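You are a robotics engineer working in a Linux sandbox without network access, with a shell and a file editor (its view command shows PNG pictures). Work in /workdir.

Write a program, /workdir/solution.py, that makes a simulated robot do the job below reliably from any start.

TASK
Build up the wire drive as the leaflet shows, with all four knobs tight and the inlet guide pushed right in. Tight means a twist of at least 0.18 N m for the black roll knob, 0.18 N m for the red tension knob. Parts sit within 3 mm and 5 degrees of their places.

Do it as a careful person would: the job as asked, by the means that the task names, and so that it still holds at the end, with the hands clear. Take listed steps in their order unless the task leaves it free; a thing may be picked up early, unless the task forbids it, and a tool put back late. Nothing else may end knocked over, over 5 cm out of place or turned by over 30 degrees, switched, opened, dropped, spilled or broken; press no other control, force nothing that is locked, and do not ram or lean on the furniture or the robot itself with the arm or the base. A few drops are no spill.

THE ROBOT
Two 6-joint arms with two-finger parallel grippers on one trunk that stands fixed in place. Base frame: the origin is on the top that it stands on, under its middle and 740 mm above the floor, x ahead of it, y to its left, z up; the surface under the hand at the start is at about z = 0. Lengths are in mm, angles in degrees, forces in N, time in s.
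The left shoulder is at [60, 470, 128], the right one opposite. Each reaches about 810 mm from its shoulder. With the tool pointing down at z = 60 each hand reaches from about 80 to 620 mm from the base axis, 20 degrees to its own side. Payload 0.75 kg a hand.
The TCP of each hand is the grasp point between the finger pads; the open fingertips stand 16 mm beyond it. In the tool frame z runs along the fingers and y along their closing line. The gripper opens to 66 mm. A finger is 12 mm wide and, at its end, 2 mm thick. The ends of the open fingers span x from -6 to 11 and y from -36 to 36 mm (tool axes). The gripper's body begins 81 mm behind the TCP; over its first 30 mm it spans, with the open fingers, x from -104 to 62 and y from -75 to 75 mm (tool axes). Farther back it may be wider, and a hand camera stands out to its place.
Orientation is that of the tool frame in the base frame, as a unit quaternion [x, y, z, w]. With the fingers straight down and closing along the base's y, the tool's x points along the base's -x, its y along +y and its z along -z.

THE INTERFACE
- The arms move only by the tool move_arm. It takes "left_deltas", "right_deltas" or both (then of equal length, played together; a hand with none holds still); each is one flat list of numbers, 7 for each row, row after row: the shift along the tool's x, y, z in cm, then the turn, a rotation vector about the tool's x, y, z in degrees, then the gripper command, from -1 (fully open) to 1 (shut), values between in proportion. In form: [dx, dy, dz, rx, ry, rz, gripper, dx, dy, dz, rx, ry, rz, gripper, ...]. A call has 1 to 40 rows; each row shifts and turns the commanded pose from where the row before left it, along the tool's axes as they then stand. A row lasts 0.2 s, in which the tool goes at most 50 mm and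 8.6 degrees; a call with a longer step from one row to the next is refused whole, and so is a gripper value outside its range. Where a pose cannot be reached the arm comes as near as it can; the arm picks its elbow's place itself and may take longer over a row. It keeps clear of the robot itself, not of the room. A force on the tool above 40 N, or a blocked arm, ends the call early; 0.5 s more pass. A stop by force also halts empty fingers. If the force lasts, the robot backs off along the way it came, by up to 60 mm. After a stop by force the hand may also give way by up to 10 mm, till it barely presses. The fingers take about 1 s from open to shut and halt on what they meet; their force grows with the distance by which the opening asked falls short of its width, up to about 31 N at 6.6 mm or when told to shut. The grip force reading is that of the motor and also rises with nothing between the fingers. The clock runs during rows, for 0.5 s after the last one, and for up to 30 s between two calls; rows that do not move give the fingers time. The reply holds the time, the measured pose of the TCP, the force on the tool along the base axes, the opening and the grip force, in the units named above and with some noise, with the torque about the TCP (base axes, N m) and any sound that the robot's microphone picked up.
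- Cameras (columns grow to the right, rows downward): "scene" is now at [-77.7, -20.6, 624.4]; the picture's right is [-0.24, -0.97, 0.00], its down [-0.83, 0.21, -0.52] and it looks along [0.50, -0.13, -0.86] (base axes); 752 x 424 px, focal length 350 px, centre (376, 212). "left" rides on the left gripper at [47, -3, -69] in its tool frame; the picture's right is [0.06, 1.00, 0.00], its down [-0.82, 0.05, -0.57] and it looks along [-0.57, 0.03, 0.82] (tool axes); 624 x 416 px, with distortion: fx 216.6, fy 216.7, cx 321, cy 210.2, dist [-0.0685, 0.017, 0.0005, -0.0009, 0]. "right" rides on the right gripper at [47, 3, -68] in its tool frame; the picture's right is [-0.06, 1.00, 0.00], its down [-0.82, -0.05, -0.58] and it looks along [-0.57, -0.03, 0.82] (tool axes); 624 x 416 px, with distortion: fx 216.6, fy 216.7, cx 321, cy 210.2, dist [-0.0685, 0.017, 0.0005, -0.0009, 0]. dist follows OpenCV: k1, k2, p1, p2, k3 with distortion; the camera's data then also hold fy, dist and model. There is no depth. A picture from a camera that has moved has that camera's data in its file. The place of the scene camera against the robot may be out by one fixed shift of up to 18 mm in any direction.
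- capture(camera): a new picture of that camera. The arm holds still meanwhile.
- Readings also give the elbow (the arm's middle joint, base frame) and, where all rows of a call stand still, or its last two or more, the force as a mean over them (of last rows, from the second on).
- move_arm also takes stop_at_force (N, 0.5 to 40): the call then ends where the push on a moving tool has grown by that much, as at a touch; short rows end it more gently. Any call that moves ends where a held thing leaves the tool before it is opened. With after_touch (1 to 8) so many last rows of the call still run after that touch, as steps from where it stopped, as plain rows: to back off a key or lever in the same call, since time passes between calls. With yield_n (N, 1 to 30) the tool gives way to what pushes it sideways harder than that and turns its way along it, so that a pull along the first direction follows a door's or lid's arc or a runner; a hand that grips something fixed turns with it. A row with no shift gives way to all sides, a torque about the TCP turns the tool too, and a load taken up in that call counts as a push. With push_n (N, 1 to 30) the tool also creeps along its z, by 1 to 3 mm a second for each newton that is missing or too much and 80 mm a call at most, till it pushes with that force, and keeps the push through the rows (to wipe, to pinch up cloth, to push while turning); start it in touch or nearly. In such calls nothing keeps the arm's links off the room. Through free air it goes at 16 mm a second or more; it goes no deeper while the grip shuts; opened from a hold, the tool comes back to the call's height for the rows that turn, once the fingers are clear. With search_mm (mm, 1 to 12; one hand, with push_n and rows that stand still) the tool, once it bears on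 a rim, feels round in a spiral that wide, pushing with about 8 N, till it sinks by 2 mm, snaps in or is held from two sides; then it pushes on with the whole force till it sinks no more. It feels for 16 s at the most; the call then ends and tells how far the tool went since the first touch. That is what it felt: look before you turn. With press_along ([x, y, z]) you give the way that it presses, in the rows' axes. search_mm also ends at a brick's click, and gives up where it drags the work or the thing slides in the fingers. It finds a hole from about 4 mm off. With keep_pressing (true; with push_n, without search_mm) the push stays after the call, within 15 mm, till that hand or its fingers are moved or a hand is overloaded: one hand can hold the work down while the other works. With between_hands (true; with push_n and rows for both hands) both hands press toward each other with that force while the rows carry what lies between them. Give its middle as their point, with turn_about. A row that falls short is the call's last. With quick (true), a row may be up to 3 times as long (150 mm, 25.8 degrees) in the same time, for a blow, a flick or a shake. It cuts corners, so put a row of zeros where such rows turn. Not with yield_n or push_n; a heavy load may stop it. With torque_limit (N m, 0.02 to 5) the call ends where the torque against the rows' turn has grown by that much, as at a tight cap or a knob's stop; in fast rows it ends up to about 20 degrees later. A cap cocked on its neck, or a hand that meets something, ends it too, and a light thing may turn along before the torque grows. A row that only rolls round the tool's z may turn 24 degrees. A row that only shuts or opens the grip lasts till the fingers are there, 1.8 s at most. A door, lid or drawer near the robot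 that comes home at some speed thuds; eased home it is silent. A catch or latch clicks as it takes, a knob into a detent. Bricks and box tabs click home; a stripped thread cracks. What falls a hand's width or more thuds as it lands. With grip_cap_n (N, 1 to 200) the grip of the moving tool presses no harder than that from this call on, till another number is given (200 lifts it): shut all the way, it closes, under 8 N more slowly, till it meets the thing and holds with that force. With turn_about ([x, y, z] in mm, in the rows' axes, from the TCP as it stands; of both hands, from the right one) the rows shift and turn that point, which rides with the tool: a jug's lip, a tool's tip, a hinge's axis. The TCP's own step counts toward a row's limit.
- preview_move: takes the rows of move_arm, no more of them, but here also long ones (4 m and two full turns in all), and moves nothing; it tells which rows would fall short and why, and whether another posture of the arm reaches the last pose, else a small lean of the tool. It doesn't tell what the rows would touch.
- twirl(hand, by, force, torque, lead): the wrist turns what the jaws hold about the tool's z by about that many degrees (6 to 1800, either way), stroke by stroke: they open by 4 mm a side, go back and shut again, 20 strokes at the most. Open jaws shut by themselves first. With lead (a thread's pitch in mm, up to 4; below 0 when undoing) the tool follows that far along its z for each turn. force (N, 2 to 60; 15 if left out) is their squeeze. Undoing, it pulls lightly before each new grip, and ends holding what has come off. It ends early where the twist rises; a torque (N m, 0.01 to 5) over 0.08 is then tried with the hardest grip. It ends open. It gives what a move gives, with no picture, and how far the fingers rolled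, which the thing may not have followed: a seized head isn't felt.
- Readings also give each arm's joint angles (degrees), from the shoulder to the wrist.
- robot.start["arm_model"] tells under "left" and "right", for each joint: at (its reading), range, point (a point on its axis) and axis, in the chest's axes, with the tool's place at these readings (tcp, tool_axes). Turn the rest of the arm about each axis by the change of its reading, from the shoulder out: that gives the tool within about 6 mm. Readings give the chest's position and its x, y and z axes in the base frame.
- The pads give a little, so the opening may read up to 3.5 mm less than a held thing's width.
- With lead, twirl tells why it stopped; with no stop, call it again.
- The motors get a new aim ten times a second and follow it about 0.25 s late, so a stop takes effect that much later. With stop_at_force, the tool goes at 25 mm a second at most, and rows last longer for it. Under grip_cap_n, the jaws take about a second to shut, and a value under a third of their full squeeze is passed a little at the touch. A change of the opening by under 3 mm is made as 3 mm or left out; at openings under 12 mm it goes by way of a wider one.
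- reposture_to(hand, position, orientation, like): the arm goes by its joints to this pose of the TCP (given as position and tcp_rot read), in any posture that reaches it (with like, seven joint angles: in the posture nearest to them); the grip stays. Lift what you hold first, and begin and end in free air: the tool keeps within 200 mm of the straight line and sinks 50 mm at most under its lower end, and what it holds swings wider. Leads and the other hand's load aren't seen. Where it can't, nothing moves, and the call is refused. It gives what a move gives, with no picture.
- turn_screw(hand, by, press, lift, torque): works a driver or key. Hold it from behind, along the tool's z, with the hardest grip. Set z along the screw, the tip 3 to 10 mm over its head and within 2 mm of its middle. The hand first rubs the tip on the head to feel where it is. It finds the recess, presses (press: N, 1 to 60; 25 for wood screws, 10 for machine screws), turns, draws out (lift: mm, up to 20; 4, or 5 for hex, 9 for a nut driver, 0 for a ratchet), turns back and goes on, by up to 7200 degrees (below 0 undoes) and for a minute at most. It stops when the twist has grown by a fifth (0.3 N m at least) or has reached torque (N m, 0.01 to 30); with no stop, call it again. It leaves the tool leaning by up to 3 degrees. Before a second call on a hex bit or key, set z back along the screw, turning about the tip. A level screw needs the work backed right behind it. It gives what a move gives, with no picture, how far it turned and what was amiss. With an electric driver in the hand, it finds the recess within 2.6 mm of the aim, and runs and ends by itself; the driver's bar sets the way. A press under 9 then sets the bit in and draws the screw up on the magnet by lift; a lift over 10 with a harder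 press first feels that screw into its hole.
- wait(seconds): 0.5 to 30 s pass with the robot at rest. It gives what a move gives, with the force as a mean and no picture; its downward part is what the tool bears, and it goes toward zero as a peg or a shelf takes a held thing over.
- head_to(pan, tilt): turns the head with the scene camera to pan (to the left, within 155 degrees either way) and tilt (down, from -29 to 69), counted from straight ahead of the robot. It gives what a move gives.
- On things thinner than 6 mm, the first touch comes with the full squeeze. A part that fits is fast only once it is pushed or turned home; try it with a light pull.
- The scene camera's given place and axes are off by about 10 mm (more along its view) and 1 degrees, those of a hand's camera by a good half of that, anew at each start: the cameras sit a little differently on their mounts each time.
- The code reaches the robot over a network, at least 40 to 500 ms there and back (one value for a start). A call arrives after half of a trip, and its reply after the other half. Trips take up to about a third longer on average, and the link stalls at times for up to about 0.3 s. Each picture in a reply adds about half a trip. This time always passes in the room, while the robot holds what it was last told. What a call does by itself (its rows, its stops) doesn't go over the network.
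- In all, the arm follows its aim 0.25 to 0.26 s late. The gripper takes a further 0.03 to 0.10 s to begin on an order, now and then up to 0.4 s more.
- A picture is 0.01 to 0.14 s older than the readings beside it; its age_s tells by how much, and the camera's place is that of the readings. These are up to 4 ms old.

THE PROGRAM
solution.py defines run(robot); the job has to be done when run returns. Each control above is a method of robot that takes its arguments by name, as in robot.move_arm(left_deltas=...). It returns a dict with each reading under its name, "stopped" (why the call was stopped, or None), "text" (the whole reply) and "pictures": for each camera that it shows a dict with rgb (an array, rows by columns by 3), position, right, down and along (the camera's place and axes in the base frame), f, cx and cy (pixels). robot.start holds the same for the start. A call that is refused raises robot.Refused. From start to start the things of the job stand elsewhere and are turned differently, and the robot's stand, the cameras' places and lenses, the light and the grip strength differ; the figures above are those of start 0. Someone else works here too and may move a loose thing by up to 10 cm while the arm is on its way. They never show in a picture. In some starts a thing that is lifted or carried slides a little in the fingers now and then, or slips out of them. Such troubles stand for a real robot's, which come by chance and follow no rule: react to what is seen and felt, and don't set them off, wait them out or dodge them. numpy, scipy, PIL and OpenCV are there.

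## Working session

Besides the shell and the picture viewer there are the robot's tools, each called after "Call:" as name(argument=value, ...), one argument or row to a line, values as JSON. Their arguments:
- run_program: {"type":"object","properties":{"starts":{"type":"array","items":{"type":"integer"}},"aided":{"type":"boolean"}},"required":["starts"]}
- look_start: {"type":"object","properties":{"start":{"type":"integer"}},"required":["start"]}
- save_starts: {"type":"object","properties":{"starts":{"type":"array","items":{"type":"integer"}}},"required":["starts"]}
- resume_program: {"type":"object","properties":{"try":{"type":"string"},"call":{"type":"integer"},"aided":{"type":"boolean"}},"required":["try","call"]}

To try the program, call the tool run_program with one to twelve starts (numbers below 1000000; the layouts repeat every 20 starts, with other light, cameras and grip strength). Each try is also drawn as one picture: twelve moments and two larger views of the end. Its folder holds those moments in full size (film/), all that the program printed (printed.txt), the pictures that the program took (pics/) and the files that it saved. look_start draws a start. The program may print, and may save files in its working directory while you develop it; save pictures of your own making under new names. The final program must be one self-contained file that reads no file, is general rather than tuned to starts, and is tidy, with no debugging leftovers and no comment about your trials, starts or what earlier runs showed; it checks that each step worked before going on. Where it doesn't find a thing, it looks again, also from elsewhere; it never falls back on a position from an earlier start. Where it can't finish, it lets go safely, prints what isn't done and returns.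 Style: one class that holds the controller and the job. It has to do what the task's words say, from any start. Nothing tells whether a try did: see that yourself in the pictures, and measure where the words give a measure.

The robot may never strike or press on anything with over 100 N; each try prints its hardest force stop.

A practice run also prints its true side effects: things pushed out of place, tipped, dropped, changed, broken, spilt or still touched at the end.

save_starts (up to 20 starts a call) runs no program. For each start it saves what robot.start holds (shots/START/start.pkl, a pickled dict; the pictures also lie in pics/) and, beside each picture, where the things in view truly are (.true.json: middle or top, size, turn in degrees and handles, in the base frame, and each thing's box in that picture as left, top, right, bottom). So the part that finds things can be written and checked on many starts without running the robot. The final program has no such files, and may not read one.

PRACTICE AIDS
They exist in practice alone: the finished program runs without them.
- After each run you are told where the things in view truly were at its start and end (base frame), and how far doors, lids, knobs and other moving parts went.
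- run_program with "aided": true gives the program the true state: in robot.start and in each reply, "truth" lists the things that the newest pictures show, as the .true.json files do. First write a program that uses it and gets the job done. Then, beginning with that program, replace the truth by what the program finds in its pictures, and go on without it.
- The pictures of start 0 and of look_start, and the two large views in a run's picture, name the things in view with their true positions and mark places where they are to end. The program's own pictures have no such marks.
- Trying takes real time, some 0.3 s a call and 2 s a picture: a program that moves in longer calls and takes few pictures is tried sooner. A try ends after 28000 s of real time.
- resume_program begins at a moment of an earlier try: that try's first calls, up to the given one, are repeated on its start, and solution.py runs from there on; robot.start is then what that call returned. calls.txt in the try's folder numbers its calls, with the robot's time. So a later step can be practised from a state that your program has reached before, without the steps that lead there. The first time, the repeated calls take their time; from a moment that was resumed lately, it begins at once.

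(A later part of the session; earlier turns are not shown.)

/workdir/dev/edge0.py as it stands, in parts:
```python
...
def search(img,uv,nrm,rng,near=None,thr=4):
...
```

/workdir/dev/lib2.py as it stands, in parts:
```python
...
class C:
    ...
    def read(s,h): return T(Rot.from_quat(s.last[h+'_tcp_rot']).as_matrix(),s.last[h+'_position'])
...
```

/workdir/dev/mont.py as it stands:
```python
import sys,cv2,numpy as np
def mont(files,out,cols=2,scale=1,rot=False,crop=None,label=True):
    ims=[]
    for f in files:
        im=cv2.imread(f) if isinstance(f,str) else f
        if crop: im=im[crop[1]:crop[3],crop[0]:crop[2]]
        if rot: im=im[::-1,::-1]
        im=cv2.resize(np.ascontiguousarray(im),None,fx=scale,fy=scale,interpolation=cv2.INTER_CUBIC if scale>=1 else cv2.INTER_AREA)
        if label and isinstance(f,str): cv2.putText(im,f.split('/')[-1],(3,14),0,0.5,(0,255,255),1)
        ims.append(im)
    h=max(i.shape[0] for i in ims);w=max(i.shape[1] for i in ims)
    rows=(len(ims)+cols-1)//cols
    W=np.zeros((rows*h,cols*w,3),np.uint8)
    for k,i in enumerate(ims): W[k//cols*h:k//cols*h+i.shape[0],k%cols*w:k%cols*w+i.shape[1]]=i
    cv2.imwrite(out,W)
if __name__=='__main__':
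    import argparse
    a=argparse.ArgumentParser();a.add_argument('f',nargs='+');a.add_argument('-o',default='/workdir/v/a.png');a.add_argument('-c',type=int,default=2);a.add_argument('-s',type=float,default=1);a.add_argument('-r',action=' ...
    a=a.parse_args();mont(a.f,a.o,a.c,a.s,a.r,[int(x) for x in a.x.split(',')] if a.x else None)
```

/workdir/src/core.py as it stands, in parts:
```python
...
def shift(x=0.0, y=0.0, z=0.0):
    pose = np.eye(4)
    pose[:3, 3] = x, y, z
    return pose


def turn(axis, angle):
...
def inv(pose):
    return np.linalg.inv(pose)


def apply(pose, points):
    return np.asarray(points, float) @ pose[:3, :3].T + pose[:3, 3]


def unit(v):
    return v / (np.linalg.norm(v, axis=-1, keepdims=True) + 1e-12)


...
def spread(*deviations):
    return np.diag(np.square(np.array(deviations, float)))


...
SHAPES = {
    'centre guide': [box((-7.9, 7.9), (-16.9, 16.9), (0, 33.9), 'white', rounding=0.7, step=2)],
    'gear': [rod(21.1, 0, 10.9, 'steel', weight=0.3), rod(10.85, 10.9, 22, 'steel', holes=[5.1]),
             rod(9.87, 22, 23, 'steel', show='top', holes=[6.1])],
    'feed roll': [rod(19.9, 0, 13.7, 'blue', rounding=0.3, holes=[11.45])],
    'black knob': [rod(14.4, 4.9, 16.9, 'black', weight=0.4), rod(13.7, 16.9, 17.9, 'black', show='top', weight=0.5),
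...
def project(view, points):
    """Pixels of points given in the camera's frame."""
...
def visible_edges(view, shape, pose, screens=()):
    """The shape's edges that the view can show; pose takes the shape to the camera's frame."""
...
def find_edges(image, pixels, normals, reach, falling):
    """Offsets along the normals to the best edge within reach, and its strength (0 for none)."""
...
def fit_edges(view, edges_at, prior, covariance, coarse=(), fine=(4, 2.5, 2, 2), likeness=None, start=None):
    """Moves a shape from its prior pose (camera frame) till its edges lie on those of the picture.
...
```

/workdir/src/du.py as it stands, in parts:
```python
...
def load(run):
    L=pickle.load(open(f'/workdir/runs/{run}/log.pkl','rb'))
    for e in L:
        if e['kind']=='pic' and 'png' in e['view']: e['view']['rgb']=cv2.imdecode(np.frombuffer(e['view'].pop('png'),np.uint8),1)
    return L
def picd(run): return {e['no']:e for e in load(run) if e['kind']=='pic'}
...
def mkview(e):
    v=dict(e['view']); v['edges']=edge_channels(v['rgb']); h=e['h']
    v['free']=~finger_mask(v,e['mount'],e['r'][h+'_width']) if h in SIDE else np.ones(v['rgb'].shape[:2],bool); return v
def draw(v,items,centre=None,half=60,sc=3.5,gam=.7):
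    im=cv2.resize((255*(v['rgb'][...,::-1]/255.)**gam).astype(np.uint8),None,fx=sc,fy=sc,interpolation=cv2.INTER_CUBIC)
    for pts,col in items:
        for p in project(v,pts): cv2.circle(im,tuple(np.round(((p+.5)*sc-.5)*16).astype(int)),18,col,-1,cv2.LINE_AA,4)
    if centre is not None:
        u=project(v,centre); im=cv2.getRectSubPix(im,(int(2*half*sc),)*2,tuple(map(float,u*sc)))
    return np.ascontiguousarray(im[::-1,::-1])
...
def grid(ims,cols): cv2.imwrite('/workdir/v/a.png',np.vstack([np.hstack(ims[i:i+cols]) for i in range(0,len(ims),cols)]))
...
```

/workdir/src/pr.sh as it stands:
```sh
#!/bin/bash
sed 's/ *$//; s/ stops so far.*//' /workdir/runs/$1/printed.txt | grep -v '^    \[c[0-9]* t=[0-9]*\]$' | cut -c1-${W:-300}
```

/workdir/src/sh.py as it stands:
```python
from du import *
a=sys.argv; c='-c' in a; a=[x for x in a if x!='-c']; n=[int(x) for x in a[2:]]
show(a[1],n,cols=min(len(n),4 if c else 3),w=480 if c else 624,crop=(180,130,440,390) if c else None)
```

View /workdir/v/a.png

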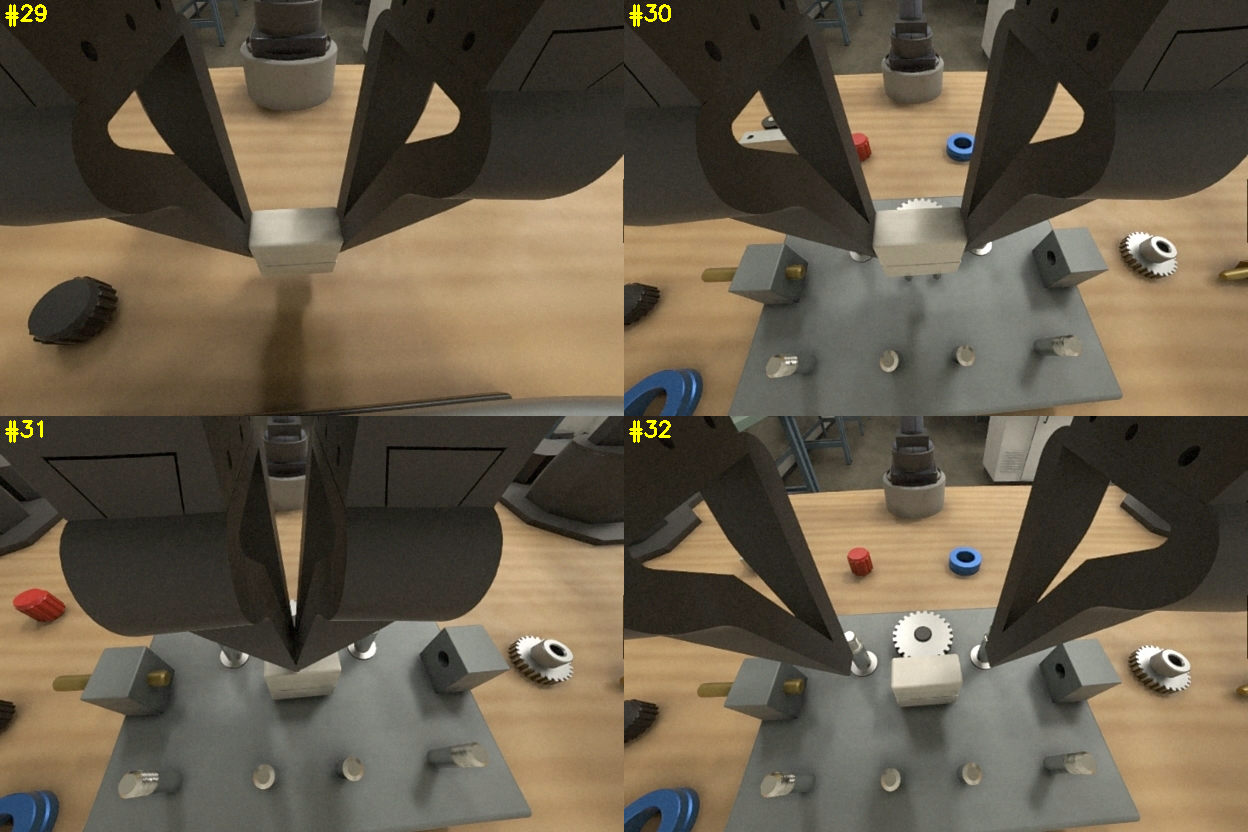

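```bash
cd /workdir/src; W=500 ./pr.sh 017_start7 | sed -n '20,28p;40,48p;68,76p'; python sh.py 017_start7 25 26 33 35 51 53
```

```text
  #23 pressed [-0.72 -0.13  0.11 -0.24  0.57 -0.04] [3.0, 7.6, 9.1]
  #24 seated -0.0 share 0.95
  #24 == STEP gear [-20.5  40.   52. ] t=169
  #24 plan left gear cost 0.8 fit tilt 12 [449.02  55.51  30.26] [314.77 -63.68  81.17]
  #25 loose []
  #26 survey set() [('pressur', 505.0, -38.0, 0.9), ('pressur', 525.0, -397.0, 0.9), ('gear', 407.0, 181.0, 0.83), ('gear', 493.0, 132.0, 0.8), ('red kno', 162.0, -360.0, 0.8), ('red kno', 179.0, -144.0, 0.79), ('feed ro', 141.0, 117.0, 0.74), ('feed ro', 174.0, -68.0, 0.73), ('inlet g', 312.0, 159.0, 0.73), ('black k', 338.0, -274.0, 0.67), ('black k', 462.0, -246.0, 0.64)]
  #26 plan left gear cost 0.8 fit tilt 12 [407.32 180.56  29.33] [314.77 -63.68  81.17]
  #27 loose [('gear', array([412.7 , 179.18,   0.29]), 0, 0.72)]
  #27 at grasp [ 0.72  0.18  0.16  0.08 -0.01 -0.07]
  #32 seated 0.8 share 0.46
  #32 == STEP gear [-20.5 -40.   52. ] t=256
  #32 plan left gear cost 5.0 STAGE tilt 0 [494.22 135.77  28.57] [203.4  20.   29. ]
  #33 loose []
  #34 survey set() [('pressur', 505.0, -38.0, 0.9), ('pressur', 525.0, -397.0, 0.9), ('gear', 494.0, 132.0, 0.81), ('red kno', 162.0, -360.0, 0.8), ('red kno', 179.0, -144.0, 0.79), ('feed ro', 173.0, -68.0, 0.74), ('feed ro', 140.0, 117.0, 0.73), ('inlet g', 311.0, 160.0, 0.72), ('black k', 338.0, -274.0, 0.67), ('black k', 462.0, -246.0, 0.63)]
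  #34 plan left gear cost 5.0 STAGE tilt 0 [494.44 135.73  28.53] [203.4  20.   29. ]
  #35 loose []
  #36 survey set() [('pressur', 505.0, -38.0, 0.91), ('pressur', 525.0, -397.0, 0.9), ('red kno', 162.0, -360.0, 0.8), ('gear', 493.0, 133.0, 0.8), ('red kno', 179.0, -144.0, 0.78), ('feed ro', 173.0, -68.0, 0.74), ('feed ro', 140.0, 117.0, 0.74), ('inlet g', 312.0, 159.0, 0.71), ('black k', 339.0, -274.0, 0.69), ('black k', 462.0, -246.0, 0.63)]
  #36 plan left gear cost 5.0 STAGE tilt 0 [494.38 135.87  28.53] [203.4  20.   29. ]
  #50 survey set() [('pressur', 505.0, -38.0, 0.91), ('pressur', 526.0, -397.0, 0.91), ('gear', 494.0, 132.0, 0.8), ('red kno', 162.0, -360.0, 0.8), ('red kno', 179.0, -144.0, 0.79), ('feed ro', 141.0, 117.0, 0.73), ('inlet g', 312.0, 159.0, 0.72), ('feed ro', 174.0, -68.0, 0.72), ('black k', 338.0, -274.0, 0.68), ('black k', 462.0, -246.0, 0.64)]
  #50 plan left gear cost 5.0 STAGE tilt 0 [494.43 135.78  28.53] [203.4  20.   29. ]
  #51 loose []
  #52 survey set() [('pressur', 505.0, -38.0, 0.9), ('pressur', 526.0, -397.0, 0.9), ('red kno', 162.0, -360.0, 0.8), ('gear', 493.0, 132.0, 0.8), ('red kno', 179.0, -144.0, 0.79), ('feed ro', 173.0, -68.0, 0.77), ('feed ro', 140.0, 117.0, 0.73), ('inlet g', 312.0, 159.0, 0.71), ('black k', 338.0, -274.0, 0.67), ('black k', 462.0, -246.0, 0.64)]
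  #52 plan left gear cost 5.0 STAGE tilt 0 [494.11 135.78  28.49] [203.4  20.   29. ]
  #53 loose [('gear', array([497.06, 128.64,   0.12]), 0, 0.52)]
  #53 at grasp [ 1.16 -0.45 -0.12  0.55  0.3  -0.03]
  #54 held gear share 0.55 [ 0.29  0.15 -0.65 -0.17  0.94  0.05] w 21.3
  #55 held gear share 0.64 [ 0.2  -0.09 -0.5   0.11 -0.53 -0.04] w 21.3
```

View /workdir/v/a.png

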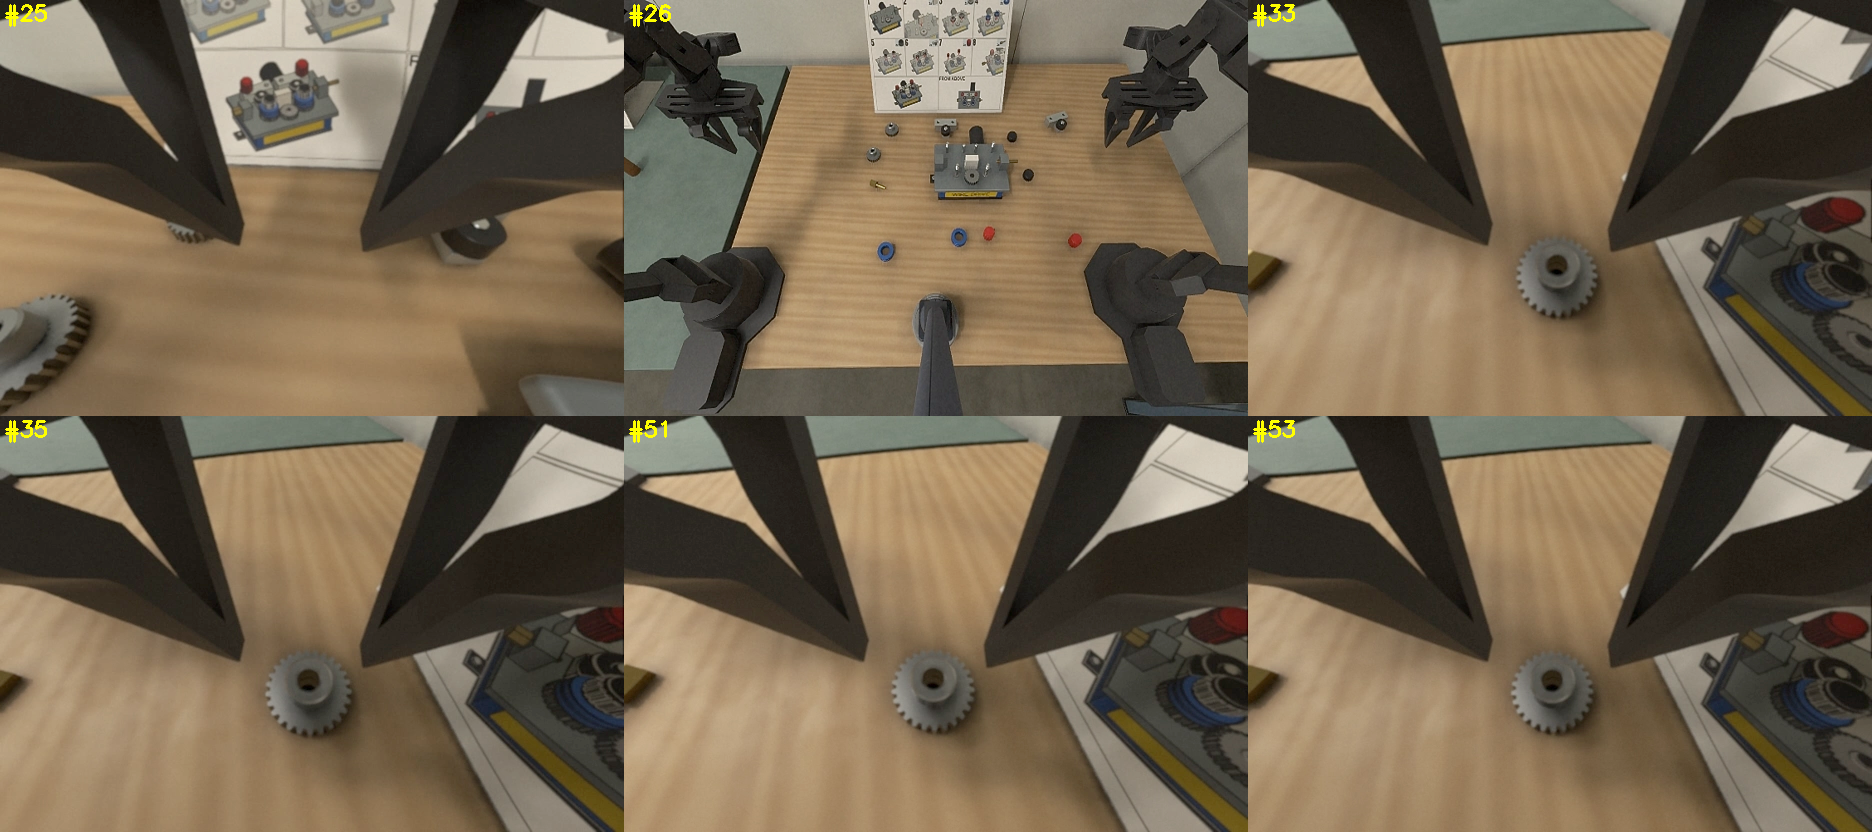

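```bash
cd /workdir/src; cat > t6.py <<'EOF'
from du import *
import re,glob
# collect close views of parts: held (after grasp / hover) and loose
C={k:[] for k in SHAPES}
for f in sorted(glob.glob('/workdir/runs/01[67]_*/printed.txt')):
    run=f.split('/')[3]; P=picd(run); L=open(f).read().split('\n')
    for i,l in enumerate(L):
        m=re.search(r'#(\d+) held ([a-z ]+) share',l)
        if m:
            e=P[int(m[1])]; h=e['h']; 
            C[m[2]].append(dict(run=run,no=e['no'],how='pressed' if re.search('pressed|worked',L[i+1]) else 'held',e={k:e[k] for k in ('view','h','mount','r')},M=inv(e['mount'])@e['held'][h]['grip']))
        m=re.search(r"#(\d+) loose \[\('([a-z ]+)', array\(\[([^\]]*)\]\), (-?\d+)",l)
        if m:
            e=P[int(m[1])]; p=shift(*np.array(m[3].split(','),float))@turn('z',float(m[4]))
            C[m[2]].append(dict(run=run,no=e['no'],how='loose',e={k:e[k] for k in ('view','h','mount','r')},M=inv(e['view']['pose'])@p))
pickle.dump(C['gear'],open('/workdir/v/gears.pkl','wb')); print({k:len(v) for k,v in C.items()})
EOF
python t6.py; cat > t7.py <<'EOF'
from du import *
G=pickle.load(open('/workdir/v/gears.pkl','rb')); ims=[]; stats={}
S=SHAPES['gear']
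for n,g in enumerate(G):
    v=mkview(g['e']); fits=[fit_edges(v,lambda at:visible_edges(v,S,at),g['M']@shift(x,y),spread(2,2,1.5,1.5,1.5,.01),(),(5,3,2,2)) for x,y in ((0,0),(1.5,0),(-1.5,0),(0,1.5),(0,-1.5))]
    M,_,sh=max(fits,key=lambda f:f[2]); g['F']=M; g['share']=sh
    rows=visible_edges(v,S,M); P=rows[:,:3]; px=project(v,apply(M,P)); al=unit(project(v,apply(M,P+.1*rows[:,3:6]))-px); nr=al[:,::-1]*[-1,1]
    eye=inv(M)[:3,3]; rad=unit(P*[1,1,0]); out=project(v,apply(M,P+.1*rad))-px; nr[(nr*out).sum(1)<0]*=-1
    off,st=find_edges(v['edges'],px,nr,2,False); near=rad@unit(eye*[1,1,0])
    for p,d,o,s,nn,w,outl in zip(P,rows[:,3:6],off,st,near,rows[:,9],rows[:,6:9].any(1)):
        key=(round(np.hypot(*p[:2]),1),'side' if abs(d[2])>.5 else round(p[2],1),'near' if nn>.4 else 'far' if nn<-.4 else 'flank',g['how']=='loose'); stats.setdefault(key,[]).append((o,s,w))
    if n%13==0: ims.append(draw(v,[(apply(M,P),(0,255,0))],apply(M,[0,0,12]),65,3))
for k in sorted(stats,key=str):
    a=np.array(stats[k]); f=a[:,1]>0; print(k,len(a),'w %.2f found %.2f inl %.2f med off %.2f strength %.0f'%(a[:,2].mean(),f.mean(),(f&(abs(a[:,0])<.8)).mean(),np.median(a[f,0]),np.median(a[f,1])))
for how in ('loose','held','pressed'): print(how,np.percentile([g['share'] for g in G if g['how']==how],[0,10,50,90]))
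pickle.dump(G,open('/workdir/v/gears.pkl','wb')); grid(ims[:15],5)
EOF
python t7.py
```

```text
{'centre guide': 78, 'gear': 184, 'feed roll': 146, 'black knob': 143, 'pressure arm': 174, 'red knob': 172, 'inlet guide': 93}
(10.8, 'side', 'flank', False) 2 w 1.00 found 1.00 inl 0.50 med off -1.00 strength 15
(10.8, 'side', 'flank', True) 220 w 1.00 found 0.87 inl 0.60 med off -0.20 strength 10
(10.8, 'side', 'near', False) 39 w 1.00 found 0.77 inl 0.74 med off 0.00 strength 8
(10.8, 'side', 'near', True) 40 w 1.00 found 0.97 inl 0.95 med off 0.12 strength 12
(10.8, 10.9, 'flank', False) 37 w 1.00 found 0.62 inl 0.59 med off 0.09 strength 7
(10.8, 10.9, 'flank', True) 41 w 1.00 found 0.78 inl 0.46 med off -0.19 strength 8
(10.8, 10.9, 'near', False) 1790 w 1.00 found 0.67 inl 0.61 med off -0.02 strength 9
(10.8, 10.9, 'near', True) 330 w 1.00 found 0.81 inl 0.74 med off -0.03 strength 9
(10.8, 22.0, 'far', False) 1874 w 1.00 found 0.88 inl 0.68 med off -0.05 strength 14
(10.8, 22.0, 'far', True) 352 w 1.00 found 0.89 inl 0.59 med off -0.37 strength 9
(10.8, 22.0, 'flank', False) 25 w 1.00 found 0.92 inl 0.68 med off -0.00 strength 6
(10.8, 22.0, 'flank', True) 203 w 0.90 found 0.98 inl 0.71 med off 0.02 strength 9
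(10.8, 22.0, 'near', False) 1353 w 0.50 found 0.90 inl 0.87 med off 0.13 strength 18
(10.8, 22.0, 'near', True) 336 w 0.51 found 0.96 inl 0.78 med off 0.35 strength 15
(10.9, 'side', 'flank', True) 10 w 1.00 found 1.00 inl 0.90 med off -0.06 strength 13
(10.9, 'side', 'near', False) 5 w 1.00 found 1.00 inl 1.00 med off -0.13 strength 8
(10.9, 10.9, 'flank', False) 9 w 1.00 found 0.67 inl 0.67 med off 0.10 strength 8
(10.9, 10.9, 'flank', True) 10 w 1.00 found 0.80 inl 0.70 med off -0.07 strength 13
(10.9, 10.9, 'near', False) 155 w 1.00 found 0.68 inl 0.62 med off -0.09 strength 8
(10.9, 10.9, 'near', True) 36 w 1.00 found 0.75 inl 0.61 med off -0.06 strength 6
(10.9, 22.0, 'far', False) 2 w 1.00 found 1.00 inl 0.00 med off -0.30 strength 5
(10.9, 22.0, 'far', True) 14 w 1.00 found 0.93 inl 0.50 med off -0.15 strength 10
(10.9, 22.0, 'flank', True) 58 w 0.91 found 0.98 inl 0.60 med off -0.34 strength 9
(10.9, 22.0, 'near', False) 155 w 0.50 found 0.92 inl 0.90 med off 0.15 strength 22
(10.9, 22.0, 'near', True) 36 w 0.50 found 0.97 inl 0.86 med off 0.35 strength 11
(21.1, 'side', 'flank', False) 790 w 0.30 found 0.87 inl 0.65 med off 0.31 strength 12
(21.1, 'side', 'flank', True) 110 w 0.30 found 0.98 inl 0.85 med off 0.29 strength 13
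(21.1, 'side', 'near', False) 690 w 0.30 found 0.86 inl 0.78 med off 0.18 strength 12
(21.1, 'side', 'near', True) 120 w 0.30 found 0.97 inl 0.92 med off 0.22 strength 13
(21.1, 0.0, 'flank', False) 121 w 0.30 found 0.93 inl 0.62 med off -0.15 strength 12
(21.1, 0.0, 'flank', True) 17 w 0.30 found 0.94 inl 0.88 med off 0.01 strength 11
(21.1, 0.0, 'near', False) 3839 w 0.30 found 0.65 inl 0.41 med off -0.16 strength 9
(21.1, 0.0, 'near', True) 612 w 0.30 found 0.94 inl 0.74 med off -0.21 strength 11
(21.1, 10.9, 'far', False) 1511 w 0.30 found 0.69 inl 0.31 med off -0.66 strength 14
(21.1, 10.9, 'far', True) 727 w 0.30 found 0.92 inl 0.43 med off -0.80 strength 12
(21.1, 10.9, 'flank', False) 1212 w 0.29 found 0.81 inl 0.54 med off -0.21 strength 11
(21.1, 10.9, 'flank', True) 507 w 0.29 found 0.98 inl 0.73 med off -0.23 strength 12
(21.1, 10.9, 'near', False) 4203 w 0.16 found 0.64 inl 0.28 med off 0.69 strength 9
(21.1, 10.9, 'near', True) 728 w 0.17 found 0.90 inl 0.49 med off 0.52 strength 11
(6.1, 23.0, 'far', False) 1201 w 1.00 found 0.79 inl 0.67 med off -0.00 strength 14
(6.1, 23.0, 'far', True) 211 w 1.00 found 0.79 inl 0.65 med off 0.22 strength 20
(6.1, 23.0, 'flank', False) 855 w 1.00 found 0.67 inl 0.49 med off -0.04 strength 10
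(6.1, 23.0, 'flank', True) 150 w 1.00 found 0.95 inl 0.50 med off -0.52 strength 19
(6.1, 23.0, 'near', False) 1241 w 1.00 found 0.97 inl 0.74 med off -0.17 strength 17
(6.1, 23.0, 'near', True) 206 w 1.00 found 1.00 inl 0.78 med off -0.23 strength 25
(9.9, 23.0, 'far', False) 1880 w 1.00 found 0.86 inl 0.70 med off 0.06 strength 14
(9.9, 23.0, 'far', True) 339 w 1.00 found 0.91 inl 0.67 med off 0.20 strength 9
(9.9, 23.0, 'flank', False) 93 w 1.00 found 0.89 inl 0.51 med off 0.47 strength 10
(9.9, 23.0, 'flank', True) 240 w 0.88 found 0.96 inl 0.52 med off 0.41 strength 8
(9.9, 23.0, 'near', False) 1554 w 0.50 found 0.92 inl 0.87 med off -0.11 strength 21
(9.9, 23.0, 'near', True) 339 w 0.50 found 0.78 inl 0.67 med off 0.06 strength 11
loose [0.45 0.55 0.67 0.72]
held [0.3  0.56 0.71 0.82]
pressed [0.29 0.4  0.55 0.71]
```

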